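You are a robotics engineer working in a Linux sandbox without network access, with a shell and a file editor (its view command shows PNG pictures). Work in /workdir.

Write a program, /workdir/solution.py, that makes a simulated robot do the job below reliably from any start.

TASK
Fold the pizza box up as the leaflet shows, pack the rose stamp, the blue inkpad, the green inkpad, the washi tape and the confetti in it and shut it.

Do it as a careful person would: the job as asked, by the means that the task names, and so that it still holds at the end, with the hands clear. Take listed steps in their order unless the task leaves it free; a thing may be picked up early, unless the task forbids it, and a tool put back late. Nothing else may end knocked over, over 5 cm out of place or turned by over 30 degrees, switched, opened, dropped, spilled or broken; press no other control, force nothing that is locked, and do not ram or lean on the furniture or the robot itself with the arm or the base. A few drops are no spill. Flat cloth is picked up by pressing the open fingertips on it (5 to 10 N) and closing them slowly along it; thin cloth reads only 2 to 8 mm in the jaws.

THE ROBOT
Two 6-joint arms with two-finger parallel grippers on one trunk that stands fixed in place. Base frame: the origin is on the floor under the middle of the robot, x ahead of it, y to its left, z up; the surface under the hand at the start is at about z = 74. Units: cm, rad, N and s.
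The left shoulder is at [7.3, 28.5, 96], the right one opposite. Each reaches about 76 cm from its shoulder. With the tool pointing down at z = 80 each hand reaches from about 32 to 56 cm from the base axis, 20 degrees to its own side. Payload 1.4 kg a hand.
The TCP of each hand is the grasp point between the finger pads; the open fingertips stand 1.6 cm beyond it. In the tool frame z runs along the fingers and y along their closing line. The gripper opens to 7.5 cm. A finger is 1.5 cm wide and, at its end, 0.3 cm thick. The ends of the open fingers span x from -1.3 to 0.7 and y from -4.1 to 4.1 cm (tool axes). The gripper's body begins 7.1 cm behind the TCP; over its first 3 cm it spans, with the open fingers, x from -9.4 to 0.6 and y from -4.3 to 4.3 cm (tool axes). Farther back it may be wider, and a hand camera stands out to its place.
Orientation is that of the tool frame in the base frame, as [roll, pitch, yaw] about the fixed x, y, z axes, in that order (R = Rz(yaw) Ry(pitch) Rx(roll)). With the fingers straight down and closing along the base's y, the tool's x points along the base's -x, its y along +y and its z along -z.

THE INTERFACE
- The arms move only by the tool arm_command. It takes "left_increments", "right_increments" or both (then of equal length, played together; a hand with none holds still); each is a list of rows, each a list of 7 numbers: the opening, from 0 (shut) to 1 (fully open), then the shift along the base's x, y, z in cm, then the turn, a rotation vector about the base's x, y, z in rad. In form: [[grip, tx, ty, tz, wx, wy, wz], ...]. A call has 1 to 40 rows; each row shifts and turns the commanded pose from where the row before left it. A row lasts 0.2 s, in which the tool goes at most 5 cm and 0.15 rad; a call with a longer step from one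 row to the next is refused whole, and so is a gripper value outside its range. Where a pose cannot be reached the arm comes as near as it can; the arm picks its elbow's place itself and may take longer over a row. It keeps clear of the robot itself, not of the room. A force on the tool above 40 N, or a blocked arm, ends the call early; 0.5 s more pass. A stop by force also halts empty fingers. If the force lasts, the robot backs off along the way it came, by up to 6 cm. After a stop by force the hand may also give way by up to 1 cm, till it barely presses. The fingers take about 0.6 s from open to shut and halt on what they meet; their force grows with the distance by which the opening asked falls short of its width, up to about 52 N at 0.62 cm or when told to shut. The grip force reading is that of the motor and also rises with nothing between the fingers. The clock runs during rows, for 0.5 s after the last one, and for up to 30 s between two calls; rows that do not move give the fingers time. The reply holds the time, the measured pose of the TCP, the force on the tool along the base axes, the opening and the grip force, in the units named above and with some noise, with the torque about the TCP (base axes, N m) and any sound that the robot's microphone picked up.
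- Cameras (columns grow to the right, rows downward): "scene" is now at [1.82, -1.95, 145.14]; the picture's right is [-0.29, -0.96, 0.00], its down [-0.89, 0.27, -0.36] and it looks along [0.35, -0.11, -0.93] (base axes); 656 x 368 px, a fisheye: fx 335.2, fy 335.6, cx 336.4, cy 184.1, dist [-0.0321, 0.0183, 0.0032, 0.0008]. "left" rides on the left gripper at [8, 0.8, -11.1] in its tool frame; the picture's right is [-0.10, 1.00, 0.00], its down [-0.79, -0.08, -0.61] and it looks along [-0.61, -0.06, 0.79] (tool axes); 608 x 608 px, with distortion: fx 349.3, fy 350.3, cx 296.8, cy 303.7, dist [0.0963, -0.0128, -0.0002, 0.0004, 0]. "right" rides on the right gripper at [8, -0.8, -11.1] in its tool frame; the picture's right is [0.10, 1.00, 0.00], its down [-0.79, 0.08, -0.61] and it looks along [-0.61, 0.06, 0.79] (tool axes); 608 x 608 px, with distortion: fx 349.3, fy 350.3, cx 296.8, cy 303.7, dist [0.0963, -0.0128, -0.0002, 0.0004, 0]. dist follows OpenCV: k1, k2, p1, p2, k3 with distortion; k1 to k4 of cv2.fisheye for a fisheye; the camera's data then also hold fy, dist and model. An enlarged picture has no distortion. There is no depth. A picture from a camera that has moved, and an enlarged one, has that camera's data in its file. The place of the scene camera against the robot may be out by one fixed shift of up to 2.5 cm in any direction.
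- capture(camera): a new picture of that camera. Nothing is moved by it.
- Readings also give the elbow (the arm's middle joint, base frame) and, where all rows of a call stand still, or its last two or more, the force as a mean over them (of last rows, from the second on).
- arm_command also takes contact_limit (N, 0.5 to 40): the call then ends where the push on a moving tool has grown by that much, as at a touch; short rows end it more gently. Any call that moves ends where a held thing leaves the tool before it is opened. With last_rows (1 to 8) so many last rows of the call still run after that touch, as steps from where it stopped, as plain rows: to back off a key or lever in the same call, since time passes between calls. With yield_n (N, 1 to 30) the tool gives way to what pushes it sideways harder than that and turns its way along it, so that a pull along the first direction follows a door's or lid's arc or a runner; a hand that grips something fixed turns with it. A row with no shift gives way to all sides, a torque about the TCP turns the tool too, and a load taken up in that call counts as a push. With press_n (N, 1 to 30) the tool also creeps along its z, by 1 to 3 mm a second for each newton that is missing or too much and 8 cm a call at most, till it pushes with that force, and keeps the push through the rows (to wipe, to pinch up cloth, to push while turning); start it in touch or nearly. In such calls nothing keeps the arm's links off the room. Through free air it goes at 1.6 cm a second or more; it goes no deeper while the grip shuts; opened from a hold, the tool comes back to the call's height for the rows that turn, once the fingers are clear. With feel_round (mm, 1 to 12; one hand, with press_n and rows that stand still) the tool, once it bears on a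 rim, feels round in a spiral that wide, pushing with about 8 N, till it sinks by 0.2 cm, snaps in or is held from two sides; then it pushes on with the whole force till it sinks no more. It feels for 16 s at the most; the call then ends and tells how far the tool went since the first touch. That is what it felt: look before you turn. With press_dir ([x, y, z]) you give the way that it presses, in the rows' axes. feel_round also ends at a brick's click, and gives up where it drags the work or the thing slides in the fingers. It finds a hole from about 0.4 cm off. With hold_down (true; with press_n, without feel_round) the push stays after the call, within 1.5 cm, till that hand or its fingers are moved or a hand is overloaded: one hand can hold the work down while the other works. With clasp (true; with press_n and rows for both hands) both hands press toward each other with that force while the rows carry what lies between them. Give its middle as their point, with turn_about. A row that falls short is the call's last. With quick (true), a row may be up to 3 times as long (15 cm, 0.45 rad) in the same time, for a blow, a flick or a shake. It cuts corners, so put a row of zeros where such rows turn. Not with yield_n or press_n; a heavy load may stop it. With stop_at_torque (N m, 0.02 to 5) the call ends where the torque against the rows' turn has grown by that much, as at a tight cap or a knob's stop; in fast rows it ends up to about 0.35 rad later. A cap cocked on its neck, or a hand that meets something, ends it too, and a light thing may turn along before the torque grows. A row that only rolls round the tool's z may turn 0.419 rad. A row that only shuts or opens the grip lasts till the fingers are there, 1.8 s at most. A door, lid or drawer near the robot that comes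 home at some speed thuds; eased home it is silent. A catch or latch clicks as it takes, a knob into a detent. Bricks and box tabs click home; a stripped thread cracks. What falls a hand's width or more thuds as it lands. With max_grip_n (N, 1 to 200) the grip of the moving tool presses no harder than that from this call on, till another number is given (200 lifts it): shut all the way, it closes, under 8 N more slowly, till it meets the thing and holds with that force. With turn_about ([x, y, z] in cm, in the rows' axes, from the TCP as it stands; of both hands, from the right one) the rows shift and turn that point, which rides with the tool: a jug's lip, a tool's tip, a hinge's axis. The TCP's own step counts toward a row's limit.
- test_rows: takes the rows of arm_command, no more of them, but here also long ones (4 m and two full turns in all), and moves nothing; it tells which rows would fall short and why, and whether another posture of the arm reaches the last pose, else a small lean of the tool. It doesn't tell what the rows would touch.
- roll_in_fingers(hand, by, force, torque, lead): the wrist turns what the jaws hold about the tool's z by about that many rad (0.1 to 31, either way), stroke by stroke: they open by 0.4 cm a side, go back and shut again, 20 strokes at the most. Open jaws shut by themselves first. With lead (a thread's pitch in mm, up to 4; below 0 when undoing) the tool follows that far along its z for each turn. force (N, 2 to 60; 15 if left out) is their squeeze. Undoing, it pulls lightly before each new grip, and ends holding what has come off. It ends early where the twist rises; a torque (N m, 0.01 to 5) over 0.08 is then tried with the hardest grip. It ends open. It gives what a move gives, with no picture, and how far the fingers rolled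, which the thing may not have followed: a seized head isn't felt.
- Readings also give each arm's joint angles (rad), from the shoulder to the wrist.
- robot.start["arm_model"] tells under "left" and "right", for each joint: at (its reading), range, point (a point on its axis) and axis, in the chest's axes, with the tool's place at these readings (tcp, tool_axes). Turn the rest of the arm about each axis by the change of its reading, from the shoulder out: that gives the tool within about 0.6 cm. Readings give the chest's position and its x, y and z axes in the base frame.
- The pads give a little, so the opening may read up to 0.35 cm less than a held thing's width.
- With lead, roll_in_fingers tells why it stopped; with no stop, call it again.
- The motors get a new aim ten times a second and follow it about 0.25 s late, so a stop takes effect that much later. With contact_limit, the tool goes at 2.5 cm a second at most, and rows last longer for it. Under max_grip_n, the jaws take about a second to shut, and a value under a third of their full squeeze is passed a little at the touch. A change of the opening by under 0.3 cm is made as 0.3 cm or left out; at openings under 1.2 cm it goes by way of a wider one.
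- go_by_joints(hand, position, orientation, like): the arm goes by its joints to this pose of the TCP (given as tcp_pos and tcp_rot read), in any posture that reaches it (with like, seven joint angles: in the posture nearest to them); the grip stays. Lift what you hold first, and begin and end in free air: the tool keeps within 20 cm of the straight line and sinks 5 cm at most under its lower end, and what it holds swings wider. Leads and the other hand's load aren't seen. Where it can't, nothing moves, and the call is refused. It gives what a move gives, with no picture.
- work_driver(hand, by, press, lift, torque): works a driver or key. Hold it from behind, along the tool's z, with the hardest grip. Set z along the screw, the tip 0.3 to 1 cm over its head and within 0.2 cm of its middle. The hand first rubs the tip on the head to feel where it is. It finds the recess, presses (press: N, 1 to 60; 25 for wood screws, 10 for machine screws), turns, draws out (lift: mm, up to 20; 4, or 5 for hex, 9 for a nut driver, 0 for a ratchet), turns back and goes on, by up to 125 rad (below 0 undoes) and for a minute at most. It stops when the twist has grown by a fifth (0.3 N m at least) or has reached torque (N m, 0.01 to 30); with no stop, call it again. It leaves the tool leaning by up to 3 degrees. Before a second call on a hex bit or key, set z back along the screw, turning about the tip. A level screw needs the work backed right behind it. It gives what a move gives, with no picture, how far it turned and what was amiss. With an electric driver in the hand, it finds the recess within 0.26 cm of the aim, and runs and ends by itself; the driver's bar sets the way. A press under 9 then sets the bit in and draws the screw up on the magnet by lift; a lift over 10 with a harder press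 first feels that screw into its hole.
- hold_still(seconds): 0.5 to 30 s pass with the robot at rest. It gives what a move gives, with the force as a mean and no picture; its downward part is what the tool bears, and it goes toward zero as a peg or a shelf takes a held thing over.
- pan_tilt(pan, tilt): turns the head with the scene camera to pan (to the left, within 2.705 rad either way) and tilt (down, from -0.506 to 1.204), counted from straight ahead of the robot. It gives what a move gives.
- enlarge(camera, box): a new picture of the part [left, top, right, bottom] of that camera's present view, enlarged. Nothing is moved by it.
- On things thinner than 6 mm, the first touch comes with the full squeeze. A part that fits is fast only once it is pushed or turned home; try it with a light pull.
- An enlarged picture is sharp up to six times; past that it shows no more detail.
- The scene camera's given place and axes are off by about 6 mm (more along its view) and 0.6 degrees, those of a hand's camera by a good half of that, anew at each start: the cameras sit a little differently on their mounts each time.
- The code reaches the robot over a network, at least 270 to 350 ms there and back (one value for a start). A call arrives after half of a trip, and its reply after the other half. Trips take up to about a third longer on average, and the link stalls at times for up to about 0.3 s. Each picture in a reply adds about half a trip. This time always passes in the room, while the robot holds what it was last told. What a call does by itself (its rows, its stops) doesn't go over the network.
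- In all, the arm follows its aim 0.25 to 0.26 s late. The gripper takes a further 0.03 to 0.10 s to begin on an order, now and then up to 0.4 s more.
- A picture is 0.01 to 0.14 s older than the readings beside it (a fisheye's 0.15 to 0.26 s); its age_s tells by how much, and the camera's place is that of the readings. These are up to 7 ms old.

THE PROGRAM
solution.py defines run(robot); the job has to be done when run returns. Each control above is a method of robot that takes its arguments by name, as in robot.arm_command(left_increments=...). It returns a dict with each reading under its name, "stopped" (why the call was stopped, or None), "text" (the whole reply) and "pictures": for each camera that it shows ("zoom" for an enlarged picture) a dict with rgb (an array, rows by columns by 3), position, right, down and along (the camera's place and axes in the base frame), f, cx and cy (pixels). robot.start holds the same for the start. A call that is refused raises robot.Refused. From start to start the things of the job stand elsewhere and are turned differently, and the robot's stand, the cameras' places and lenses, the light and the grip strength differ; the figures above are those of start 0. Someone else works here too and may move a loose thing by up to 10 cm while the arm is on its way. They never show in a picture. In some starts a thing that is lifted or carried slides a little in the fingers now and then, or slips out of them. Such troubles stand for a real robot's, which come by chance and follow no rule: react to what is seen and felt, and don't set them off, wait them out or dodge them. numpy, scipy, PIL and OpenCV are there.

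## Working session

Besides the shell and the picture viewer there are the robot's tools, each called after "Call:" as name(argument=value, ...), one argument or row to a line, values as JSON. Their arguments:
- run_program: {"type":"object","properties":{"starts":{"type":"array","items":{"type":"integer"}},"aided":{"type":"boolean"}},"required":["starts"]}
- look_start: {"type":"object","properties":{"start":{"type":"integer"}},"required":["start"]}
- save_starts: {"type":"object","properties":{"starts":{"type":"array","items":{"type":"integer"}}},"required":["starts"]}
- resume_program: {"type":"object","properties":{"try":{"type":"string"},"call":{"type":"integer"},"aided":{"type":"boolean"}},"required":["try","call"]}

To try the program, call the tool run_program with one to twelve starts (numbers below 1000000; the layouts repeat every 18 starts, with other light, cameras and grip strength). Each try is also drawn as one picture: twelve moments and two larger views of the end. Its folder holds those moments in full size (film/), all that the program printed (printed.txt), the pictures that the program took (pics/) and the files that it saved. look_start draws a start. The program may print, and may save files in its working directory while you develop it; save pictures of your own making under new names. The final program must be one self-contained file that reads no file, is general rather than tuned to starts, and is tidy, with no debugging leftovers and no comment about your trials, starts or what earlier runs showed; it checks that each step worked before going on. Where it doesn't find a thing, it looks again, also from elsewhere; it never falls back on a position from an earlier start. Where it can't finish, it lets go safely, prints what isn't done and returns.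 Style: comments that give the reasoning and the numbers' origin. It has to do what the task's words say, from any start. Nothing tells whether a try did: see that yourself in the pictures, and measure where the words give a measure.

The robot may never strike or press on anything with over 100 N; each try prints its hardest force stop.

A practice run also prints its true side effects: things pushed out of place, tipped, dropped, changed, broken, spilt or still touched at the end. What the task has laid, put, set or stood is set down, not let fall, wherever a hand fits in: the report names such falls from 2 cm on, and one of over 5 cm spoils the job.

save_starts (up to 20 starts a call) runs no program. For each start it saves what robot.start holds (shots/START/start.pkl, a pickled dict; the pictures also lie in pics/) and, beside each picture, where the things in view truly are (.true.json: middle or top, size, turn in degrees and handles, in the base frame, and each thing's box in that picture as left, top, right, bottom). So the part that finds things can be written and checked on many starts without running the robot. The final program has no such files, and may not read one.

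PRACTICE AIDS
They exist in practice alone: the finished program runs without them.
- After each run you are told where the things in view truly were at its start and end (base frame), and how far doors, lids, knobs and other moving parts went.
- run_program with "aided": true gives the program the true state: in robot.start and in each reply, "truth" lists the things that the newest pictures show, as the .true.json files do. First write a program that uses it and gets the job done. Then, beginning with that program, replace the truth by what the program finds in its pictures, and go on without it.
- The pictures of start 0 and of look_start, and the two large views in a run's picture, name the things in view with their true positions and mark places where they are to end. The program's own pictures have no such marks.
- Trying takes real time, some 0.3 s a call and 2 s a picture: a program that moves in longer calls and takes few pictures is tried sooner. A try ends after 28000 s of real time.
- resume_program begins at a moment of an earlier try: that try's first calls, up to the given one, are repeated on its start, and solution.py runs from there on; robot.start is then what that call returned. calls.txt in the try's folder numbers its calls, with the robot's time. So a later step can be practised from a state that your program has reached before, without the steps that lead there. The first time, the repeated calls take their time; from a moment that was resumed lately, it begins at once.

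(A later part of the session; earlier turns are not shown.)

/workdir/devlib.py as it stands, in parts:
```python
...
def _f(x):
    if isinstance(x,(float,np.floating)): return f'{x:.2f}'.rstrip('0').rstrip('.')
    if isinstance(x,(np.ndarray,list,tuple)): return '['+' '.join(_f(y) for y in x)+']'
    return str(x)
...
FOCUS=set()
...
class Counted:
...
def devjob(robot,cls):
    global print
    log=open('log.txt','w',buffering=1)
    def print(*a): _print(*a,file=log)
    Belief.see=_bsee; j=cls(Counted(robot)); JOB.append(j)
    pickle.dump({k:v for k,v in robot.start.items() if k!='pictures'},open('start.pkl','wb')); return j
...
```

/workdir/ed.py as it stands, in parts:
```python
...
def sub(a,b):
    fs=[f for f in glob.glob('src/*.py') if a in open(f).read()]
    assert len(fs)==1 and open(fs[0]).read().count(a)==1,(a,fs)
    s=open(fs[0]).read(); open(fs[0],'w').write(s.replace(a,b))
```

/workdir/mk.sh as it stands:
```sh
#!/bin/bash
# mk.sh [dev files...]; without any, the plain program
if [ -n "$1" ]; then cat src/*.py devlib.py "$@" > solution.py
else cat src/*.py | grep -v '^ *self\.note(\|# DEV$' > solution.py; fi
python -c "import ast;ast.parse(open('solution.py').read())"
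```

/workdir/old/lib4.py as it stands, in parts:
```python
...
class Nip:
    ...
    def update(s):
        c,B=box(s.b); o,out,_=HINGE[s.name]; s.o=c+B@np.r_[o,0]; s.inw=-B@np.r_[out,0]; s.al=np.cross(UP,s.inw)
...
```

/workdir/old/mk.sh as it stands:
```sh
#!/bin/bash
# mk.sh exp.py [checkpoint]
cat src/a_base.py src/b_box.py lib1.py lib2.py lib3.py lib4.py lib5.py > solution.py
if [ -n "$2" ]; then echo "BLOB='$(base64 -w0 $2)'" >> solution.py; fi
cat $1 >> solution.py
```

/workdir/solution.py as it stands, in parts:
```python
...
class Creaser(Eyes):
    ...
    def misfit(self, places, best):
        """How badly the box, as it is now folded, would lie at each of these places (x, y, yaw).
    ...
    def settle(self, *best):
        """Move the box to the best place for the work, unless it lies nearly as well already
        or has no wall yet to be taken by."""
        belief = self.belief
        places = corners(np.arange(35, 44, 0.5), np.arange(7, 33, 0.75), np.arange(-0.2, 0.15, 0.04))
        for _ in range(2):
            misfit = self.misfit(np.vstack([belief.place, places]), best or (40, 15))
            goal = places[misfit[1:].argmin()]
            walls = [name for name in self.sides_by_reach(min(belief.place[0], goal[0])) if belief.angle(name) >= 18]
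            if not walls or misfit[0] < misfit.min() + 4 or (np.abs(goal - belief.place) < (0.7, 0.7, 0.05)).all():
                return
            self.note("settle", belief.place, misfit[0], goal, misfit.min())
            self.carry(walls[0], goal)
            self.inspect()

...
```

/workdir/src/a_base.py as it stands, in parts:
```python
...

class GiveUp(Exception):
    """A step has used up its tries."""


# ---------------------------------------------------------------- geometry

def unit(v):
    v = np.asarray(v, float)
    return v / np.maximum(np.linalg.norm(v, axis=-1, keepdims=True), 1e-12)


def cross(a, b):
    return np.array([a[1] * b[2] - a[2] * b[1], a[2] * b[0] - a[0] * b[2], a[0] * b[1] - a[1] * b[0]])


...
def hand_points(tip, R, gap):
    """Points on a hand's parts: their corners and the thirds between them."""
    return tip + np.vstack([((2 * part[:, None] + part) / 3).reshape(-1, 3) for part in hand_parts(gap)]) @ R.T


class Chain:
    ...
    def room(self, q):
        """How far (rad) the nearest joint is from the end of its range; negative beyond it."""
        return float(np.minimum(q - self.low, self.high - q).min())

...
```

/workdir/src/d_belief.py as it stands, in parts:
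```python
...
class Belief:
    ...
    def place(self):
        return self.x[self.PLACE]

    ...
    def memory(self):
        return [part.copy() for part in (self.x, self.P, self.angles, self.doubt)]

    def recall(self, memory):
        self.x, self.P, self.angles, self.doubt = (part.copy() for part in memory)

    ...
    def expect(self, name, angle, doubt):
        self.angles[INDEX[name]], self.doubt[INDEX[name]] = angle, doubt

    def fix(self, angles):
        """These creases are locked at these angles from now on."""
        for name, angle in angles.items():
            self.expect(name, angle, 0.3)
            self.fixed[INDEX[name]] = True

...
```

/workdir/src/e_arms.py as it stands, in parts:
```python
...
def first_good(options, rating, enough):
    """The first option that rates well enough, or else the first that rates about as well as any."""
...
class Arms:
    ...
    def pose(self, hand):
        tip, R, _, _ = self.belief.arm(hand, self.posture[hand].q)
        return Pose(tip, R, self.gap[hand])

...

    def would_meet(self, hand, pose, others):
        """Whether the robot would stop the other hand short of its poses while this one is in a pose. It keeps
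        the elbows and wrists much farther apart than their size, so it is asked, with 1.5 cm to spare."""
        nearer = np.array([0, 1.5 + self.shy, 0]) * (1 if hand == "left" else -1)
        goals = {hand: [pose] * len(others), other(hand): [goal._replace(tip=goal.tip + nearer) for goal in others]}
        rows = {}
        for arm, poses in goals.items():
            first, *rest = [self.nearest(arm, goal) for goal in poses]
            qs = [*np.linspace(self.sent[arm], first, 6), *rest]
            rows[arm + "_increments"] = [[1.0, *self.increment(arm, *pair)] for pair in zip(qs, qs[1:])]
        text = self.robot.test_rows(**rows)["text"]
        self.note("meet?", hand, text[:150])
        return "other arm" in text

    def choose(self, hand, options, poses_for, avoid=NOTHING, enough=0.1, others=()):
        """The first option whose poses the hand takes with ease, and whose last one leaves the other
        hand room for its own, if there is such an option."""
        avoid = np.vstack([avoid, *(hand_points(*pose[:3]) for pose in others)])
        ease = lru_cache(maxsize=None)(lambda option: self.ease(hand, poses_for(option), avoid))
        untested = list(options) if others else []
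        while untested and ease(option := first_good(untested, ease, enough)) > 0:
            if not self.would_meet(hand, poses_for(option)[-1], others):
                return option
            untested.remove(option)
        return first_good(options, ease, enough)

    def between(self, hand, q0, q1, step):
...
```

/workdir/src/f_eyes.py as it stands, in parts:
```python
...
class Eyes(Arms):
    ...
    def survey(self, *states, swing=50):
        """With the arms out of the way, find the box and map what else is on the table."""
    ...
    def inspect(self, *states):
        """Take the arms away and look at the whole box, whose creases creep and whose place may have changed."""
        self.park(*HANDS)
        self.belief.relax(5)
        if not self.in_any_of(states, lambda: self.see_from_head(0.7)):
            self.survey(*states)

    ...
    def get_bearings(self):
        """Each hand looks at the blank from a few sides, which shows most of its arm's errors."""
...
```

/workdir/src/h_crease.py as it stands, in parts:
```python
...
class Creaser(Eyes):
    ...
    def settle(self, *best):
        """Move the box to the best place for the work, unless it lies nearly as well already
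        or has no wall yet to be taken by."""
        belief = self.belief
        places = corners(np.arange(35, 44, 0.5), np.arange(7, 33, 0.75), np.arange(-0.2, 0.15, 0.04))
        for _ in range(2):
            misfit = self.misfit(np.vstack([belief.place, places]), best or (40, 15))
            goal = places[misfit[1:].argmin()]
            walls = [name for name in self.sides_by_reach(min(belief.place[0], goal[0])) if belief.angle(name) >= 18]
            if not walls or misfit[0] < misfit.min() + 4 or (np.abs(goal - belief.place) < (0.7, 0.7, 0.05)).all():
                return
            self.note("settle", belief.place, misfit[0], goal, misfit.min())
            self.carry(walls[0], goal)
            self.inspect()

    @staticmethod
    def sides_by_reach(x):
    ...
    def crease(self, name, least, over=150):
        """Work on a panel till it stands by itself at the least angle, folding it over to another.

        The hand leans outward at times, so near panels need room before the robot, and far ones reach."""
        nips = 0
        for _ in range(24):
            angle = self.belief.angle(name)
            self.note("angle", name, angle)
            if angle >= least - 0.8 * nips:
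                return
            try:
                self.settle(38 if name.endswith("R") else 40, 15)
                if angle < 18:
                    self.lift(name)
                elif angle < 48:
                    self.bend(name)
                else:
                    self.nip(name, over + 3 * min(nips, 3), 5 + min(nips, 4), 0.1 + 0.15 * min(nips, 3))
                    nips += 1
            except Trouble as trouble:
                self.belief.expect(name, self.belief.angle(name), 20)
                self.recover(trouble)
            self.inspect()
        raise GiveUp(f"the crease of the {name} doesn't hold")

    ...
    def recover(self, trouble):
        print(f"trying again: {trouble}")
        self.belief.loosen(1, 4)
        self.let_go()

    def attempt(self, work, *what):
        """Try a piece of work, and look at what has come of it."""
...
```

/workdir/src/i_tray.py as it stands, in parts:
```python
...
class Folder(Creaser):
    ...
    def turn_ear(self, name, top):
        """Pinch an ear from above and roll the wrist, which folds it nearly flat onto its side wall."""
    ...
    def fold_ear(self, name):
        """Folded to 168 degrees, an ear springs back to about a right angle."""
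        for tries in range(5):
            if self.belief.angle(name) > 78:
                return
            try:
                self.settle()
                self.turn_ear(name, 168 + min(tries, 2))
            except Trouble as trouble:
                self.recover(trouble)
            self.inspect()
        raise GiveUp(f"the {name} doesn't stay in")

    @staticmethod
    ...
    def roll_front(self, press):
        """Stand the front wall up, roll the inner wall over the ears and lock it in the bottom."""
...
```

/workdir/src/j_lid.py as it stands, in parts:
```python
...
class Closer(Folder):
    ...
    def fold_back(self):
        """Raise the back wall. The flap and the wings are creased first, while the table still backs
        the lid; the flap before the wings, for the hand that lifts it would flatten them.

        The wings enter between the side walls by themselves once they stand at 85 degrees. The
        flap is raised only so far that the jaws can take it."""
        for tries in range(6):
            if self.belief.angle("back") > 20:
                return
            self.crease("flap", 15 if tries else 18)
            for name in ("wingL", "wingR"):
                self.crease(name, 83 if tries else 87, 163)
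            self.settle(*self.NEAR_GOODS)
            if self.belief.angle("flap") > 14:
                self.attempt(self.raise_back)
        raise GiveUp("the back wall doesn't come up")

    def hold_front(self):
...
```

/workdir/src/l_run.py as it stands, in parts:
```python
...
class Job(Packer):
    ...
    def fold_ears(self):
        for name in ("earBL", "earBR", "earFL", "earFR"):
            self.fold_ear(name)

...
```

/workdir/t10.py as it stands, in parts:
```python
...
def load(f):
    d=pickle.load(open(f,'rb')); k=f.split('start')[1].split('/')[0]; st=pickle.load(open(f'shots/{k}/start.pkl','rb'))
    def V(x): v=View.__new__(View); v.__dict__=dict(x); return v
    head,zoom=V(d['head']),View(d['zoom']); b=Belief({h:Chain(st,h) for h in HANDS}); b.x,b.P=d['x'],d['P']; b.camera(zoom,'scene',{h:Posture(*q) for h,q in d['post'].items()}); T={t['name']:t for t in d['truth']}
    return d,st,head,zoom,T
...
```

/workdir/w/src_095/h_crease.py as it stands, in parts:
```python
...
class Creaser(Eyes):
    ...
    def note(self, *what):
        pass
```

```bash
cd /workdir && cat runs/097_start109/printed.txt | cut -c1-250; cat runs/097_start108/printed.txt | cut -c1-250; cat ed.py
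```

```text
trying again: stopped in row 8 (left hand): the force on the tool passed its limit at 40 N (the readings are from after the stop); the commanded pose is now the measured one
trying again: stopped in row 7 (left hand): the force on the tool passed its limit at 40 N (the readings are from after the stop); the commanded pose is now the measured one
trying again: a pose is out of reach
while letting go: a pose is out of reach
while letting go: a pose is out of reach
trying again: a pose is out of reach
while letting go: a pose is out of reach
while letting go: a pose is out of reach
trying again: a pose is out of reach
while letting go: a pose is out of reach
while letting go: a pose is out of reach
trying again: a pose is out of reach
while letting go: a pose is out of reach
while letting go: a pose is out of reach
trying again: a pose is out of reach
while letting go: a pose is out of reach
while letting go: a pose is out of reach
the earFL doesn't stay in; not done: the ears, the front wall, the wings, flap and back wall, packing, shutting the lid
the box is folded, packed and shut
import glob
def sub(a,b):
    fs=[f for f in glob.glob('src/*.py') if a in open(f).read()]
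    assert len(fs)==1 and open(fs[0]).read().count(a)==1,(a,fs)
    s=open(fs[0]).read(); open(fs[0],'w').write(s.replace(a,b))
```

```bash
cd /workdir && cp -r src w/src_097b && cat > /tmp/e.py <<'EOF'
from ed import sub
sub('''class GiveUp(Exception):
    """A step has used up its tries."""

''','''class GiveUp(Exception):
    """A step has used up its tries."""


def tries_until(done, most, failure):
    """Counts tries from 0 for as long as the work isn't done, and gives up after so many."""
    for tries in range(most + 1):
        if done():
            return
        if tries < most:
            yield tries
    raise GiveUp(failure)

''')
sub('''    def would_meet(self, hand, pose, others):
        """Whether the robot would stop the other hand short of its poses while this one is in a pose. It keeps
        the elbows and wrists much farther apart than their size, so it is asked, with 1.5 cm to spare."""
        nearer = np.array([0, 1.5 + self.shy, 0]) * (1 if hand == "left" else -1)
''','''    def would_meet(self, hand, pose, others, spare):
        """Whether the robot would stop the other hand short of its poses, were they so many cm nearer, while
        this one is in a pose. It keeps the elbows and wrists much farther apart than their size, so it is asked."""
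        nearer = np.array([0, spare, 0]) * (1 if hand == "left" else -1)
''')
sub('''        self.note("meet?", hand, text[:150])
''','''        if "other arm" in text: self.note("meet", hand, spare, text[:100])  # DEV
''')
sub('''        """The first option whose poses the hand takes with ease, and whose last one leaves the other
        hand room for its own, if there is such an option."""
        avoid = np.vstack([avoid, *(hand_points(*pose[:3]) for pose in others)])
        ease = lru_cache(maxsize=None)(lambda option: self.ease(hand, poses_for(option), avoid))
        untested = list(options) if others else []
        while untested and ease(option := first_good(untested, ease, enough)) > 0:
            if not self.would_meet(hand, poses_for(option)[-1], others):
                return option
            untested.remove(option)
        return first_good(options, ease, enough)
''','''        """The first option whose poses the hand takes with ease, and whose last one leaves the other hand
        room for its own. Both arms' errors add up in that room, so 15 cm of it count as one rad."""
        avoid = np.vstack([avoid, *(hand_points(*pose[:3]) for pose in others)])

        def rating(option):
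            poses = poses_for(option)
            ease = min(self.ease(hand, poses, avoid), enough + 0.03)
            while others and ease > 0 and self.would_meet(hand, poses[-1], others, 15 * ease):
                ease -= 0.05
            return ease

        return first_good(options, rating, enough)
''')
sub('''        """Folded to 168 degrees, an ear springs back to about a right angle."""
        for tries in range(5):
            if self.belief.angle(name) > 78:
                return
            try:
                self.settle()
                self.turn_ear(name, 168 + min(tries, 2))
            except Trouble as trouble:
                self.recover(trouble)
            self.inspect()
        raise GiveUp(f"the {name} doesn't stay in")
''','''        """Folded to 168 degrees, an ear springs back to about a right angle. Where the robot has kept its
        arms apart, the box is moved to the left, for each cm there gives them 0.4 cm more room."""
        for tries in tries_until(lambda: self.belief.angle(name) > 78, 8, f"the {name} doesn't stay in"):
            try:
                self.settle(40, 15 + 2 * self.shy)
                self.turn_ear(name, 168 + min(tries, 2))
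            except Trouble as trouble:
                self.recover(trouble)
            self.inspect()
''')
sub('''        for _ in range(24):
            angle = self.belief.angle(name)
            self.note("angle", name, angle)
            if angle >= least - 0.8 * nips:
                return
            try:
''','''        for _ in tries_until(lambda: self.belief.angle(name) >= least - 0.8 * nips, 24, f"the {name} doesn't stay up"):
            angle = self.belief.angle(name)
            self.note("angle", name, angle)
            try:
''')
sub('''            self.inspect()
        raise GiveUp(f"the crease of the {name} doesn't hold")
''','''            self.inspect()
        self.note("angle", name, self.belief.angle(name))
''')
sub('''        for tries in range(6):
            if self.belief.angle("back") > 20:
                return
            self.crease("flap"''','''        for tries in tries_until(lambda: self.belief.angle("back") > 20, 6, "the back wall doesn't come up"):
            self.crease("flap"''')
sub('''                self.attempt(self.raise_back)
        raise GiveUp("the back wall doesn't come up")
''','''                self.attempt(self.raise_back)
''')
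EOF
python /tmp/e.py && grep -n "def first_good" -A12 src/e_arms.py && grep -n "choose(" src/*.py
```

```text
22:def first_good(options, rating, enough):
23-    """The first option that rates well enough, or else the first that rates about as well as any."""
24-    tried = []
25-    for option in options:
26-        tried.append((rating(option), option))
27-        if tried[-1][0] > enough:
28-            break
29-    best = max(rate for rate, _ in tried)
30-    LAST_EASE[0] = best  # DEV
31-    return next(option for rate, option in tried if rate >= best - 0.025)
32-
33-
34-class Arms:
src/e_arms.py:136:    def choose(self, hand, options, poses_for, avoid=NOTHING, enough=0.1, others=()):
src/f_eyes.py:119:        self.travel(hand, pose(*self.choose(hand, options, lambda o: [pose(*o)], self.belief.shape().points(), 0.2)))
src/h_crease.py:19:        style = self.choose(hand, styles, poses, others=others)
src/i_tray.py:18:        option = self.choose(hand, options, lambda o: [raised(pose(*o), 7), pose(*o)], walls, 0.22, others)
src/i_tray.py:41:        side, ahead = self.choose("left", [(s, a) for a in (0, 12, 24) for s in (-1, 1)], lambda o: strokes(*o))
src/i_tray.py:87:        style = self.choose("right", [(1, lean) for lean in (0, 10, 20, 28, 35)],
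```

```bash
cd /workdir && cat > x14.py <<'EOF'
class Chosen(Exception): pass
@guarded
def run(robot):
    robot.start={**pickle.load(open('/workdir/runs/098_start109/start.pkl','rb')),**robot.start}
    j=devjob(robot,Job); b=j.belief
    for n,a in dict(sideL=79,sideR=78,earBL=88,earBR=88).items(): b.expect(n,a,5)
    j.survey(); j.get_bearings(); j.survey()
    keep=b.memory(); note=j.note; texts=[]; clutter=j.clutter
    j.note=lambda *w: texts.append(w)
    def hover(*a,**k): raise Chosen
    j.hover=hover
    wm=j.would_meet; count=[0]
    def counted(*a): count[0]+=1; return wm(*a)
    def trial(name,f):
        out=[]
        for w in (lambda *a: False, counted):
            texts.clear(); j.would_meet=w; count[0]=0
            try: f()
            except Chosen: pass
            out.append(_f([w[1:] for w in texts if w[0] in('pin','style')]))
        print(name,_f(b.place),'tests',count[0],out[0],'=>','same' if out[0]==out[1] else out[1])
    for x,y in ((38,9),(41,9),(40,13),(40,17),(40,21)):
        b.recall(keep); d=np.array([x,y,0])-[*b.place[:2],0]; j.clutter=clutter+d*(0,1,0); b.x[:3]=x,y,-.03
        trial('earBL',lambda: j.turn_ear('earBL',168)); trial('earBR',lambda: j.turn_ear('earBR',168))
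        trial('earFL',lambda: j.turn_ear('earFL',168)); trial('earFR',lambda: j.turn_ear('earFR',168))
        b.expect('earFL',88,1); b.expect('earFR',88,1)
        trial('lift_front',j.lift_front); b.expect('front',30,1); trial('roll_front',lambda: j.roll_front(4))
        if y>13: continue
        b.x[:2]=x-1,y-4; j.clutter=clutter+(d-(0,4,0))*(0,1,0)
        b.fix(j.LOCKED); b.fixed[:]=False; b.expect('flap',22,1); b.expect('wingL',88,1); b.expect('wingR',88,1)
        pin=j.pin; j.hover=lambda hand,*a,**k: hover() if hand=='left' else None; j.land=lambda *a: None
        trial('raise_back',j.raise_back); j.hover=hover; del j.land
    b.recall(keep); j.clutter=clutter; del j.hover; del j.note; del j.would_meet
    FOCUS.update({'earFL','earFR'}); j.inspect(); j.fold_ears(); j.note('END')
EOF
./mk.sh x14.py
```

```text
(no output)
```

Call:
resume_program(
  try="097_start109",
  call=213,
  aided=true,
)

```text
start 109: the program ran to its end; ended at 837 s after 710 calls; force stops 0; side effects: none; picture: runs/102_start109/film.png
truly, at the start (base frame, cm): pizza box middle [47.9, 20.4, 74.1], turned -9.0 degrees; rose stamp middle [43.2, -22.5, 75.4], turned 89.0 degrees; pizza box inside top [47.9, 20.5, 74.2], turned -9.0 degrees; blue inkpad middle [36.1, -21.9, 75.3], turned 80.0 degrees; green inkpad middle [36.8, -14.7, 75.3], turned 87.0 degrees; washi tape middle [44.0, -15.4, 75.3], turned 84.0 degrees; confetti middle [50.8, -19.9, 75.4], turned 84.0 degrees; pizza box left front ear middle [35.8, 12.5, 74.1], turned to -0.0 degrees (shut 90.0, open 0.0); gift goods tray middle [43.6, -19.1, 74.6], turned 84.0 degrees; pizza box left side middle [37.3, 22.1, 74.1], turned to -0.0 degrees (shut 90.0, open 0.0); pizza box wall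 top middle [45.9, 8.0, 74.1], turned to -0.0 degrees (shut 90.0, open 0.0); pizza box front wall middle [46.3, 10.9, 74.1], turned to -0.0 degrees (shut 90.0, open 0.0); pizza box inner wall middle [45.4, 5.3, 74.1], turned to -0.0 degrees (shut 90.0, open 0.0); pizza box left back ear middle [38.8, 31.6, 74.1], turned to 0.0 degrees (shut 90.0, open 0.0); pizza box right front ear middle [56.9, 9.1, 74.1], turned to -0.0 degrees (shut 90.0, open 0.0); pizza box back wall middle [49.4, 29.9, 74.1], turned to -0.0 degrees (shut 90.0, open 0.0)
truly, at the end (base frame, cm): pizza box middle [41.1, 14.4, 74.2], turned -3.0 degrees; rose stamp middle [43.2, -22.5, 75.4], turned 89.0 degrees; pizza box inside top [41.2, 14.5, 74.3], turned -3.0 degrees; blue inkpad middle [36.1, -21.9, 75.3], turned 80.0 degrees; green inkpad middle [36.8, -14.7, 75.3], turned 87.0 degrees; washi tape middle [44.0, -15.4, 75.3], turned 84.0 degrees; confetti middle [50.8, -19.9, 75.4], turned 84.0 degrees; pizza box left lid wing middle [32.5, 34.0, 74.1], turned to 0.6 degrees (shut 90.0, open 0.0); pizza box lid flap middle [42.7, 41.9, 74.1], turned to 0.0 degrees (shut 90.0, open 0.0); pizza box lid middle [42.2, 33.2, 74.1], turned to -0.0 degrees (shut 90.0, open 0.0); pizza box left back ear middle [35.7, 21.6, 77.2], turned to 88.2 degrees (shut 90.0, open 0.0); pizza box back wall middle [41.7, 24.0, 74.1], turned to 0.3 degrees (shut 90.0, open 0.0); pizza box right lid wing middle [51.9, 33.0, 74.1], turned to 0.6 degrees (shut 90.0, open 0.0); pizza box left side middle [32.6, 14.9, 76.7], turned to 79.4 degrees (shut 90.0, open 0.0); pizza box right back ear middle [47.4, 20.9, 77.2], turned to 87.2 degrees (shut 90.0, open 0.0); folded cream t-shirt middle [61.2, -45.5, 77.1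], turned -89.0 degrees
truly, parts that move: pizza box left front ear turns from 90 (shut) to 0 (open) degrees: -0 at the start, -0.5 to 168.1 on the way, 89.2 at the end; pizza box left side turns from 90 (shut) to 0 (open) degrees: -0 at the start, -0 to 90.4 on the way, 79.4 at the end; pizza box wall top turns from 90 (shut) to 0 (open) degrees: -0 at the start, -0.3 to 0.9 on the way, 0.6 at the end; pizza box front wall turns from 90 (shut) to 0 (open) degrees: -0 at the start, -2.6 to 0.2 on the way, -1.2 at the end; pizza box inner wall turns from 90 (shut) to 0 (open) degrees: -0 at the start, -0 to 1.5 on the way, 0.5 at the end; pizza box left back ear turns from 90 (shut) to 0 (open) degrees: 0 at the start, 0 to 88.2 on the way, 88.2 at the end; pizza box right front ear turns from 90 (shut) to 0 (open) degrees: -0 at the start, -0.9 to 166.8 on the way, 88.1 at the end; pizza box back wall turns from 90 (shut) to 0 (open) degrees: -0 at the start, -0.5 to 0.3 on the way, 0.3 at the end
```

```bash
cd /workdir && cut -c1-220 runs/102_start109/printed.txt | grep -v "=====\|scene False" | head -90
```

```text
(no output)
```

```bash
cd /workdir && ls runs/102_start109; cat sm.sh; wc runs/102_start109/*.txt; cat devlib.py | head -60
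```

```text
calls.txt
ck607.pkl
ck671.pkl
ck710.pkl
film
film.png
log.txt
pics
printed.txt
see000.jpg
see000.pkl
see001.jpg
see001.pkl
see002.jpg
see002.pkl
see003.jpg
see003.pkl
see004.jpg
see004.pkl
see005.jpg
see005.pkl
see006.jpg
see006.pkl
see007.jpg
see007.pkl
see008.jpg
see008.pkl
see009.jpg
see009.pkl
see010.jpg
see010.pkl
see011.jpg
see011.pkl
see012.jpg
see012.pkl
see013.jpg
see013.pkl
see014.jpg
see014.pkl
solution.py
start.pkl
#!/bin/bash
# summary of troubles in a run folder
for d in "$@"; do echo "## $d"; grep -E "=====|trying again|STOP|ROUTE|not done|folded, packed|Error|while letting|lid is|False" $d/log.txt | sed 's/ | .*\(\[[^]]*\]\) z/ \1 z/' | cut -c1-${W:-170}; done
  923  3692 20422 runs/102_start109/calls.txt
   79  1674  8131 runs/102_start109/log.txt
    0     0     0 runs/102_start109/printed.txt
 1002  5366 28553 total
import pickle,time,sys,glob
np.set_printoptions(precision=2,suppress=True,linewidth=200)
TN={'left side':'sideL','right side':'sideR','left front ear':'earFL','right front ear':'earFR','left back ear':'earBL','right back ear':'earBR','front wall':'front','wall top':'top','inner wall':'inner','back wall':'back','lid':'lid','lid flap':'flap','left lid wing':'wingL','right lid wing':'wingR'}
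def truth(r): return {t['name'].replace('pizza box ',''):t for t in r.get('truth',[])}
def tangles(r): return {TN[n]:t['now'] for n,t in truth(r).items() if n in TN}
def tplace(r):
    b=truth(r).get('pizza box'); return None if b is None else np.array([*b['centre'][:2],np.radians(b['yaw'])])
def overlay(view,shape,edges=True):
    im=np.ascontiguousarray(view.rgb[:,:,::-1]).copy(); im[view.hidden>0]//=2
    e=Edges(view)
    if edges: im[e.place[:,1].astype(int),e.place[:,0].astype(int)]=(255,120,0)
    panel,point,across,along,contrast=expected_edges(shape,view)
    for q,c in zip(view.project(point),contrast): cv2.circle(im,tuple((q*16).astype(int).tolist()),26,(0,255,0) if c==1 else (0,255,255) if c>0 else (255,255,255),-1,cv2.LINE_AA,4)
    return im
def sheet(ims,cols=3,size=608,out='w/m.png'):
    ims=[cv2.resize(i,None,fx=size/max(i.shape[:2]),fy=size/max(i.shape[:2]),interpolation=cv2.INTER_AREA) for i in ims]
    H=max(i.shape[0] for i in ims);W=max(i.shape[1] for i in ims); cols=min(cols,len(ims)); M=np.zeros((-(-len(ims)//cols)*H,cols*W,3),np.uint8)
    for k,i in enumerate(ims): M[k//cols*H:k//cols*H+i.shape[0],k%cols*W:k%cols*W+i.shape[1]]=i
    cv2.imwrite(out,M)
def label(im,t): cv2.putText(im,t,(4,im.shape[0]-8),0,.6,(0,255,255),2); return im
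def _f(x):
    if isinstance(x,(float,np.floating)): return f'{x:.2f}'.rstrip('0').rstrip('.')
    if isinstance(x,(np.ndarray,list,tuple)): return '['+' '.join(_f(y) for y in x)+']'
    return str(x)
LAST={}
def _note(s,*what):
    T=tangles(s.reply); LAST.update(T); p=tplace(s.reply)
    print(f"{s.reply['time']:.0f}/{NCALL[0]}",' '.join(_f(w) for w in what),'|',' '.join(f'{k}={a:.0f}' for k,a in LAST.items() if k in FOCUS),'' if p is None else _f(np.round(p*[1,1,57.3],1))+' z'+_f(float(truth(s.reply)['pizza box']['centre'][2])))
FOCUS=set()
Arms.note=_note; LAST_EASE=[0]
_pic=Eyes.picture
def _picture(s,camera):
    rb=s.robot; cap=rb.capture
    class W:
        def capture(_,**k):
            r=cap(**k); s.reply=dict(s.reply,truth=r.get('truth',[])); return r
    s.robot=W()
    try: return _pic(s,camera)
    finally: s.robot=rb
Eyes.picture=_picture
_cu=Eyes.close_up
def _close_up(s,pts):
    rb=s.robot
    class W:
        def enlarge(_,**k):
            r=rb.enlarge(**k); s.reply=dict(s.reply,truth=r.get('truth',[])); return r
    s.robot=W()
    try: return _cu(s,pts)
    finally: s.robot=rb
Eyes.close_up=_close_up
_see=Belief.see; SEES=[]
def _bsee(b,view,camera,post,*a):
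    prior=(b.x.copy(),b.P.copy(),b.angles.copy(),b.doubt.copy(),dict(b.last_posture)); raw=(view.p.copy(),view.R.copy())
    ok=_see(b,view,camera,post,*a); j=JOB[0]; T=tangles(j.reply); p=tplace(j.reply)
    err={k:round(b.angle(k)-a) for k,a in T.items() if abs(b.angle(k)-a)>5}
    n=len(SEES); SEES.append(1)
    if not ok or err or VERBOSE: print(f'   see#{n} {camera} {ok} {_f(np.round([*b.fit,b.score]))}',err or '', '' if p is None else _f(np.round((b.place-p)*[1,1,57.3],1)))
    cv2.imwrite(f'see{n:03d}.jpg',label(overlay(view,b.shape()),f'{n} {camera} {ok}'),[cv2.IMWRITE_JPEG_QUALITY,80])
    pickle.dump(dict(prior=prior,raw=raw,view={k:v for k,v in view.__dict__.items() if k not in('rgb','hidden')},png=cv2.imencode('.png',view.rgb)[1],camera=camera,post={h:tuple(q) for h,q in post.items()},angles=T,place=p),open(f'see{n:03d}.pkl','wb'))
    return ok
```

```bash
cd /workdir && cut -c1-200 runs/102_start109/log.txt | grep -v "=====\|scene False" | head -80
```

```text
483/0 RESYNC left [0 0 0 0 0 0] [0 0 0 0 0 0] True |  [40.8 14.3 -2] z74.1
483/0 RESYNC right [0 0 0 0 0 0] [0 0 0 0 0 0] True |  [40.8 14.3 -2] z74.1
earBL [38 9 -0.03] tests 1 [[[[0 -15] -90 25 -90] 0.25]] => same
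earBR [38 9 -0.03] tests 1 [[[[0 -15] -90 25 -90] 0.25]] => same
earFL [38 9 -0.03] tests 66 [[[[6 -16.5] -73 33 -90] 0.2]] => [[[[6 -16.5] -55 33 -90] 0.17]]
earFR [38 9 -0.03] tests 6 [[[[-6 -16.5] -160 25 90] 0.07]] => same
lift_front [38 9 -0.03] tests 38 [[[[-2.5 0.8] 105 25 45] 0.12]] => same
roll_front [38 9 -0.03] tests 2 [[sideL [1 24 3.2 -12] 0.13]] => same
raise_back [37 5 -0.03] tests 8 [[[[0 0] -90 41 0] 0.07] [flap [-1 20 0 -25] 0.13]] => same
earBL [41 9 -0.03] tests 1 [[[[0 -15] -90 25 -90] 0.25]] => same
earBR [41 9 -0.03] tests 1 [[[[0 -15] -90 25 -90] 0.25]] => same
earFL [41 9 -0.03] tests 66 [[[[6 -16.5] -73 33 -90] 0.2]] => [[[[6 -16.5] -90 41 -90] 0.12]]
earFR [41 9 -0.03] tests 22 [[[[-6 -16.5] -125 41 45] 0.19]] => same
lift_front [41 9 -0.03] tests 38 [[[[-2.5 0.8] 105 25 45] 0.12]] => same
roll_front [41 9 -0.03] tests 4 [[sideL [1 33 3.2 -12] 0.13]] => same
raise_back [40 5 -0.03] tests 8 [[[[0 0] -90 41 0] 0.07] [flap [-1 20 0 -25] 0.13]] => same
earBL [40 13 -0.03] tests 1 [[[[0 -15] -90 25 -90] 0.25]] => same
earBR [40 13 -0.03] tests 1 [[[[0 -15] -90 25 -90] 0.25]] => same
earFL [40 13 -0.03] tests 57 [[[[6 -16.5] -73 33 -90] 0.2]] => [[[[6 -16.5] -90 41 -90] 0.14]]
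earFR [40 13 -0.03] tests 20 [[[[-6 -16.5] -125 41 45] 0.19]] => same
lift_front [40 13 -0.03] tests 37 [[[[-2.5 0.8] 105 25 45] 0.12]] => same
roll_front [40 13 -0.03] tests 4 [[sideL [1 33 3.2 -12] 0.13]] => same
raise_back [39 9 -0.03] tests 8 [[[[0 0] -90 41 0] 0.07] [flap [-1 20 0 -25] 0.13]] => same
earBL [40 17 -0.03] tests 1 [[[[0 -15] -90 25 -90] 0.25]] => same
earBR [40 17 -0.03] tests 1 [[[[0 -15] -90 25 -90] 0.25]] => same
earFL [40 17 -0.03] tests 41 [[[[6 -16.5] -73 33 -90] 0.2]] => [[[[6 -16.5] -73 41 -90] 0.17]]
earFR [40 17 -0.03] tests 20 [[[[-6 -16.5] -125 41 45] 0.19]] => same
lift_front [40 17 -0.03] tests 35 [[[[-2.5 0.8] 105 25 45] 0.12]] => same
roll_front [40 17 -0.03] tests 3 [[sideL [1 33 3.2 -12] 0.13]] => same
earBL [40 21 -0.03] tests 1 [[[[0 -15] -90 25 -90] 0.25]] => same
earBR [40 21 -0.03] tests 1 [[[[0 -15] -90 25 -90] 0.25]] => same
earFL [40 21 -0.03] tests 23 [[[[6 -16.5] -73 33 -90] 0.2]] => [[[[6 -16.5] -73 41 -90] 0.17]]
earFR [40 21 -0.03] tests 24 [[[[-6 -16.5] -125 41 45] 0.19]] => same
lift_front [40 21 -0.03] tests 35 [[[[-2.5 0.8] 105 25 45] 0.12]] => same
roll_front [40 21 -0.03] tests 4 [[sideL [1 33 3.2 -12] 0.13]] => [[sideL [1 24 3.2 -12] -0.02]]
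719/607 ear earFL -1 0 0.13 |  [40.8 14.3 -2] z74.1
719/608 meet right 2.15 left hand would fall short: row 5, 6 (row 5: the arm would meet the other arm; short by 2.2 cm and 0 |  [40.8 14.3 -2] z74.1
719/609 meet right 1.4 left hand would fall short: row 5, 6 (row 5: the arm would meet the other arm; short by 1.5 cm and 0 |  [40.8 14.3 -2] z74.1
719/611 meet right 1.67 left hand would fall short: row 5, 6, 8, 9, 10, 11 (row 5: the arm would meet the other arm; short b |  [40.8 14.3 -2] z74.1
719/612 meet right 0.92 left hand would fall short: row 9, 10 (row 9: the arm would meet the other arm; short by 2.6 cm and  |  [40.8 14.3 -2] z74.1
719/613 meet right 0.17 left hand would fall short: row 5 (row 5: the arm would meet the other arm; short by 1.0 cm and 0.03 |  [40.8 14.3 -2] z74.1
719/614 meet right 0.68 left hand would fall short: row 5, 8, 9, 10, 11 (row 5: the arm would meet the other arm; short by 1 |  [40.8 14.3 -2] z74.1
719/615 meet right 0.91 left hand would fall short: row 8, 9, 10, 11 (row 8: the arm would meet the other arm; short by 0.4  |  [40.8 14.3 -2] z74.1
719/616 meet right 0.16 left hand would fall short: row 9, 10 (row 9: the arm would meet the other arm; short by 2.3 cm and  |  [40.8 14.3 -2] z74.1
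719/617 meet right 0.75 left hand would fall short: row 5 (row 5: the arm would meet the other arm; short by 0.5 cm and 0.01 |  [40.8 14.3 -2] z74.1
719/618 meet right 0.82 left hand would fall short: row 5, 8, 9 (row 5: the arm would meet the other arm; short by 1.2 cm an |  [40.8 14.3 -2] z74.1
719/619 meet right 0.07 left hand would fall short: row 5, 6 (row 5: the arm would meet the other arm; short by 1.7 cm and 0 |  [40.8 14.3 -2] z74.1
719/620 meet right 2.93 left hand would fall short: row 5 (row 5: the arm would meet the other arm; short by 1.2 cm and 0.05 |  [40.8 14.3 -2] z74.1
719/621 meet right 2.18 left hand would fall short: row 5, 6 (row 5: the arm would meet the other arm; short by 1.4 cm and 0 |  [40.8 14.3 -2] z74.1
719/623 meet right 2.78 left hand would fall short: row 5, 6 (row 5: the arm would meet the other arm; short by 2.1 cm and 0 |  [40.8 14.3 -2] z74.1
719/624 meet right 2.03 left hand would fall short: row 5, 6 (row 5: the arm would meet the other arm; short by 1.4 cm and 0 |  [40.8 14.3 -2] z74.1
719/626 meet right 0.63 left hand would fall short: row 5, 6 (row 5: the arm would meet the other arm; short by 2.0 cm and 0 |  [40.8 14.3 -2] z74.1
719/629 meet right 1.74 left hand would fall short: row 5 (row 5: the arm would meet the other arm; short by 1.1 cm and 0.03 |  [40.8 14.3 -2] z74.1
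719/631 meet right 0.69 left hand would fall short: row 9, 10 (row 9: the arm would meet the other arm; short by 2.4 cm and  |  [40.8 14.3 -2] z74.1
719/632 meet right 1.83 left hand would fall short: row 5 (row 5: the arm would meet the other arm; short by 1.2 cm and 0.05 |  [40.8 14.3 -2] z74.1
719/633 meet right 1.08 left hand would fall short: row 5, 6 (row 5: the arm would meet the other arm; short by 1.2 cm and 0 |  [40.8 14.3 -2] z74.1
719/634 meet right 0.33 left hand would fall short: row 5, 6 (row 5: the arm would meet the other arm; short by 1.8 cm and 0 |  [40.8 14.3 -2] z74.1
719/637 meet right 0.9 left hand would fall short: row 8, 9, 10, 11, 12, 13 (row 8: the arm would meet the other arm; short |  [40.8 14.3 -2] z74.1
719/638 meet right 0.15 left hand would fall short: row 8, 9, 10, 11 (row 8: the arm would meet the other arm; short by 0.9  |  [40.8 14.3 -2] z74.1
719/640 meet right 1.44 left hand would fall short: row 5 (row 5: the arm would meet the other arm; short by 0.9 cm and 0.03 |  [40.8 14.3 -2] z74.1
719/646 meet right 2.68 left hand would fall short: row 5, 6 (row 5: the arm would meet the other arm; short by 2.6 cm and 0 |  [40.8 14.3 -2] z74.1
719/647 meet right 1.93 left hand would fall short: row 5 (row 5: the arm would meet the other arm; short by 1.2 cm and 0.05 |  [40.8 14.3 -2] z74.1
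719/648 meet right 1.18 left hand would fall short: row 5, 6 (row 5: the arm would meet the other arm; short by 2.1 cm and 0 |  [40.8 14.3 -2] z74.1
719/649 meet right 0.43 left hand would fall short: row 5, 6 (row 5: the arm would meet the other arm; short by 1.2 cm and 0 |  [40.8 14.3 -2] z74.1
719/650 meet right 1.23 left hand would fall short: row 5, 6 (row 5: the arm would meet the other arm; short by 2.0 cm and 0 |  [40.8 14.3 -2] z74.1
719/651 meet right 0.48 left hand would fall short: row 5 (row 5: the arm would meet the other arm; short by 1.2 cm and 0.05 |  [40.8 14.3 -2] z74.1
719/653 pin [[6 -16.5] -73 41 -90] 0.17 |  [40.8 14.3 -2] z74.1
744/657 touch [-0.06 -0.1 0.04] | earFR=-1 earFL=-0 [40.8 14.3 -2] z74.1
756/662 pinch ear 0.17 [-0.15 0 -0.15] | earFR=-1 earFL=-0 [40.8 14.3 -2] z74.2
758/663 pinched ear 0.17 | earFR=-1 earFL=-0 [40.8 14.3 -2] z74.2
764/664 rolled | earFR=-1 earFL=168 [40.9 14.4 -3] z74.2
780/671 ear earFR 1 12 0.13 | earFR=-1 earFL=168 [40.9 14.4 -3] z74.1
780/691 pin [[-6 -16.5] -125 41 45] 0.2 | earFR=-1 earFL=168 [40.9 14.4 -3] z74.1
799/695 touch [-0.02 0.07 0.19] | earFR=-1 earFL=89 [40.9 14.4 -2] z74.1
809/700 pinch ear 1.12 [0.13 0.03 -0.06] | earFR=10 earFL=89 [40.9 14.4 -2] z74.1
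811/701 pinched ear 0.17 | earFR=11 earFL=89 [40.9 14.4 -2] z74.1
817/702 rolled | earFR=167 earFL=89 [41.2 14.3 -3] z74.3
825/706 RESYNC left [1.1 17.2 -39.55 22.01 8.08 -1.63] [-0.51 8.77 -7.93 -0.6 -0.64 -1.42] False | earFR=88 earFL=89 [41.1 14.4 -3] z74.2
836/710 END | earFR=88 earFL=89 [41.1 14.4 -3] z74.2
```

```bash
cd /workdir && grep -h " rolled .*front=" runs/09[3-6]_*/log.txt runs/08[5-9]_*/log.txt 2>/dev/null | sed 's/.*\[\([^]]*\)\] z.*/\1/' | sort -k2 -n | awk '{printf "%s,%s  ",$1,$2}'; echo; grep -c "out of reach" runs/096_*/log.txt
```

```text
40.2,12.5  40.4,12.5  37.9,12.9  38.3,13.2  39.6,13.5  39.9,13.5  42.2,13.5  39.6,13.6  39.9,13.6  39.6,13.7  39.9,13.7  42.4,13.7  42.4,13.7  39.6,13.8  39.7,13.8  39.9,13.8  42.2,13.9  38.7,14.2  40.7,14.2  40.7,14.2  41.7,14.2  39.6,14.3  40.8,14.3  39.5,14.4  39.6,14.4  39.7,14.5  39.7,14.5  40.1,14.5  40.8,14.5  40.5,14.6  39.6,14.7  39.7,14.7  39.7,14.7  40.5,14.7  41.5,14.7  39.7,14.8  39.8,14.8  40.5,14.8  42.1,14.8  39.7,14.9  40.6,14.9  39.7,15  40,15  41.7,15  38.6,15.1  39.7,15.1  40,15.1  40.1,15.1  38.2,15.2  38.6,15.2  40.1,15.3  40.3,15.3  40,15.4  39.8,15.5  39.8,15.6  39.8,15.6  39.9,15.6  39.9,15.6  40.2,15.6  39.8,15.7  39.8,15.7  39.8,15.8  39.9,15.8  39.9,15.8  40.7,15.8  39.8,15.9  40.7,15.9  39.1,16  39.8,16  40.7,16  40.7,16.1  41.3,16.1  38.9,16.3  40.4,16.3  39.7,16.4  41.6,16.5  41.1,16.6  39.9,17.1  39.9,17.2  41.2,17.3  39.8,17.6  42,17.7  40.6,18.4  40.4,18.6  40.3,18.8  40.1,19.7  
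runs/096_start26/log.txt:0
runs/096_start3/log.txt:0
runs/096_start36/log.txt:0
runs/096_start40/log.txt:0
runs/096_start41/log.txt:4
runs/096_start42/log.txt:0
runs/096_start43/log.txt:0
runs/096_start46/log.txt:0
runs/096_start47/log.txt:0
runs/096_start49/log.txt:0
runs/096_start51/log.txt:0
runs/096_start9/log.txt:12
```

```bash
cd /workdir && grep -B4 -A1 "out of reach" runs/096_start9/log.txt runs/096_start41/log.txt | cut -c1-260 | head -70
```

```text
runs/096_start9/log.txt-488/196 lag left [-1.61 -27.03 37.17 85.46 -7.03 2.48] [0.38 -11.42 15.13 2.09 -0.56 2.5] False | sideL=77 sideR=26 [39.4 23.5 -3] z74.1
runs/096_start9/log.txt-489/198 lag left [-0.72 -8.07 2.6 69.49 0.52 2.29] [0.38 -11.42 15.13 2.09 -0.56 2.5] False | sideL=77 sideR=26 [39.4 23.5 -3] z74.1
runs/096_start9/log.txt-495/201 pinch 0.17 -20 [38] -12 | sideL=77 sideR=59 [36.6 23.2 -2] z74.8
runs/096_start9/log.txt-499/202 bent | sideL=77 sideR=118 [35.2 23.3 -3] z74.3
runs/096_start9/log.txt:  STOP in move:994 < release:1442 < bend:1457 < crease:1504 rows 2 tip [48.35 24.35 79.62] z [-0.31 -0.2 -0.93] F [-0.1, -0.5, -1.8] q [-0.02 1.1 0.9 1.38 1.4 1.52] call 205 ['left hand out of reach, approached as far as the arm can: ro
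runs/096_start9/log.txt:trying again: a pose is out of reach
runs/096_start9/log.txt:  STOP in move:994 < let_go:1523 < recover:1530 < crease:1510 rows 4 tip [47.56 24.18 80.24] z [-0.32 -0.2 -0.93] F [-10.1, -0.6, -0.8] q [-0.01 1.07 0.94 1.39 1.4 1.53] call 207 ['left hand out of reach, approached as far as the arm ca
runs/096_start9/log.txt:while letting go: a pose is out of reach
runs/096_start9/log.txt:  STOP in move:994 < let_go:1523 < recover:1530 < crease:1510 rows 2 tip [47.43 24.25 81.13] z [-0.31 -0.2 -0.93] F [-1.2, 0.7, -2.7] q [-0.02 1.04 0.95 1.39 1.4 1.53] call 208 ['left hand out of reach, approached as far as the arm can:
runs/096_start9/log.txt:while letting go: a pose is out of reach
runs/096_start9/log.txt-512/210 angle sideR 58.28 | sideL=77 sideR=118 [36.7 23.4 -3] z74.1
--
runs/096_start9/log.txt-1249/516 lag left [-0.01 -14.48 35.59 53.76 -3.88 -11.09] [1.44 -1.83 5.32 0.83 7.64 -3.66] False | back=-0 lid=0 wingL=87 flap=23 wingR=25 [40 13.8 -2] z74.1
runs/096_start9/log.txt-1250/518 lag left [2.48 -4.96 -7.62 42.89 2.2 -6.93] [1.44 -1.83 5.32 0.83 7.64 -3.66] False | back=-0 lid=0 wingL=87 flap=23 wingR=25 [40 13.8 -2] z74.1
runs/096_start9/log.txt-1257/521 pinch 0.15 -20 [38] -12 | back=-0 lid=-0 wingL=87 flap=23 wingR=60 [36.6 14.6 -2] z74.6
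runs/096_start9/log.txt-1260/522 bent | back=-0 lid=0 wingL=87 flap=23 wingR=122 [37.5 14.6 -2] z74.1
runs/096_start9/log.txt:  STOP in move:994 < release:1442 < bend:1457 < crease:1504 rows 2 tip [50.31 35.3 79.77] z [-0.25 0.2 -0.95] F [5.5, -0.4, -0.8] q [0.09 1.12 0.82 1.36 1.77 -1.52] call 525 ['left hand out of reach, approached as far as the arm can: ro
runs/096_start9/log.txt:trying again: a pose is out of reach
runs/096_start9/log.txt:  STOP in move:994 < let_go:1523 < recover:1530 < crease:1510 rows 4 tip [49.2 35.37 81.26] z [-0.27 0.2 -0.94] F [0.5, 0.7, -1.5] q [0.1 1.07 0.88 1.38 1.77 -1.52] call 527 ['left hand out of reach, approached as far as the arm can: ro
runs/096_start9/log.txt:while letting go: a pose is out of reach
runs/096_start9/log.txt:  STOP in move:994 < let_go:1523 < recover:1530 < crease:1510 rows 2 tip [49.19 35.41 81.28] z [-0.27 0.2 -0.94] F [-0.7, 0.4, -2.1] q [0.09 1.07 0.88 1.38 1.77 -1.52] call 528 ['left hand out of reach, approached as far as the arm can:
runs/096_start9/log.txt:while letting go: a pose is out of reach
runs/096_start9/log.txt-1275/530 angle wingR 60.72 | back=0 lid=-0 wingL=87 flap=23 wingR=62 [37.2 14.5 -2] z74.1
--
runs/096_start41/log.txt-450/193 ear earFL -1 0 0.38 | earFL=0 earBL=89 earFR=-0 earBR=88 [41.1 16.9 -2] z74.1
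runs/096_start41/log.txt-450/193 pin [[6 -16.5] -73 25 -90] 0.16 | earFL=0 earBL=89 earFR=-0 earBR=88 [41.1 16.9 -2] z74.1
runs/096_start41/log.txt-457/194 lag right [2 -15.71 42.77 -29.32 -1.52 12.34] [0.9 -5.85 11.26 -7.08 3.35 4.94] False | earFL=0 earBL=89 earFR=-0 earBR=88 [41.1 16.9 -2] z74.1
runs/096_start41/log.txt-462/197 touch [0.07 0.04 -0.13] | earFL=0 earBL=89 earFR=-0 earBR=88 [41.1 16.9 -2] z74.1
runs/096_start41/log.txt:  STOP in travel:1071 < hover:1284 < turn_ear:1592 < fold_ear:1619 rows 20 tip [32.13 6.82 84.05] z [0 0 -1] F [0.7, -0.8, 0.8] q [0.84 0.5 1.68 0.9 1.57 -0.81] call 199 ['left hand out of reach, approached as far as the arm can: row 2
runs/096_start41/log.txt:trying again: a pose is out of reach
runs/096_start41/log.txt-485/207 ear earFL -1 0 0.36 | earFL=0 earBL=89 earFR=-0 earBR=88 [41.2 16.7 -2] z74.1
runs/096_start41/log.txt-485/207 pin [[6 -16.5] -73 25 -90] 0.16 | earFL=0 earBL=89 earFR=-0 earBR=88 [41.2 16.7 -2] z74.1
runs/096_start41/log.txt-492/208 lag right [5.13 0.63 -6.55 -3.33 -7.93 8.03] [0.9 -5.85 11.26 -7.08 3.35 4.94] False | earFL=0 earBL=89 earFR=-0 earBR=88 [41.2 16.7 -2] z74.1
runs/096_start41/log.txt-496/211 touch [-0.19 -0.26 -0.13] | earFL=0 earBL=89 earFR=-0 earBR=88 [41.2 16.7 -2] z74.1
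runs/096_start41/log.txt:  STOP in travel:1071 < hover:1284 < turn_ear:1592 < fold_ear:1619 rows 20 tip [32.23 6.92 83.98] z [0 -0 -1] F [0.0, 0.2, 0.4] q [0.84 0.5 1.69 0.9 1.57 -0.8] call 213 ['left hand out of reach, approached as far as the arm can: row 20
runs/096_start41/log.txt:trying again: a pose is out of reach
runs/096_start41/log.txt-519/221 ear earFL -1 0 0.33 | earFL=0 earBL=89 earFR=-0 earBR=88 [41.3 16.5 -2] z74.1
```

```bash
cd /workdir && cat > /tmp/e.py <<'EOF'
from ed import sub
sub('''        """Move the box to the best place for the work, unless it lies nearly as well already
        or has no wall yet to be taken by."""
''','''        """Move the box to the best place for the work, unless it has no wall yet to be taken by or lies nearly
        as well already: within 6 cm sideways, or half of that once the robot has cut a move short."""
''')
sub('''            if not walls or misfit[0] < misfit.min() + 4 or (np.abs(goal - belief.place) < (0.7, 0.7, 0.05)).all():
                return
''','''            there = (np.abs(goal - belief.place) < (0.7, 0.7, 0.05)).all()
            if not walls or there or misfit[0] < misfit.min() + (1 if self.shy else 4):
                return
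''')
EOF
python /tmp/e.py && ./mk.sh && python unused.py | grep -v spacing; awk 'length>120' solution.py; wc -l solution.py; grep -n "DEV\|note(\|LAST_EASE\|lru_cache" solution.py; cp solution.py w/final_103.py
```

```text
DEV 0
note( 0
LAST 0
trial 0
earlier 0
truth 0
2413 solution.py
19:from functools import lru_cache
120:@lru_cache(maxsize=None)
2246:        @lru_cache(maxsize=None)
```

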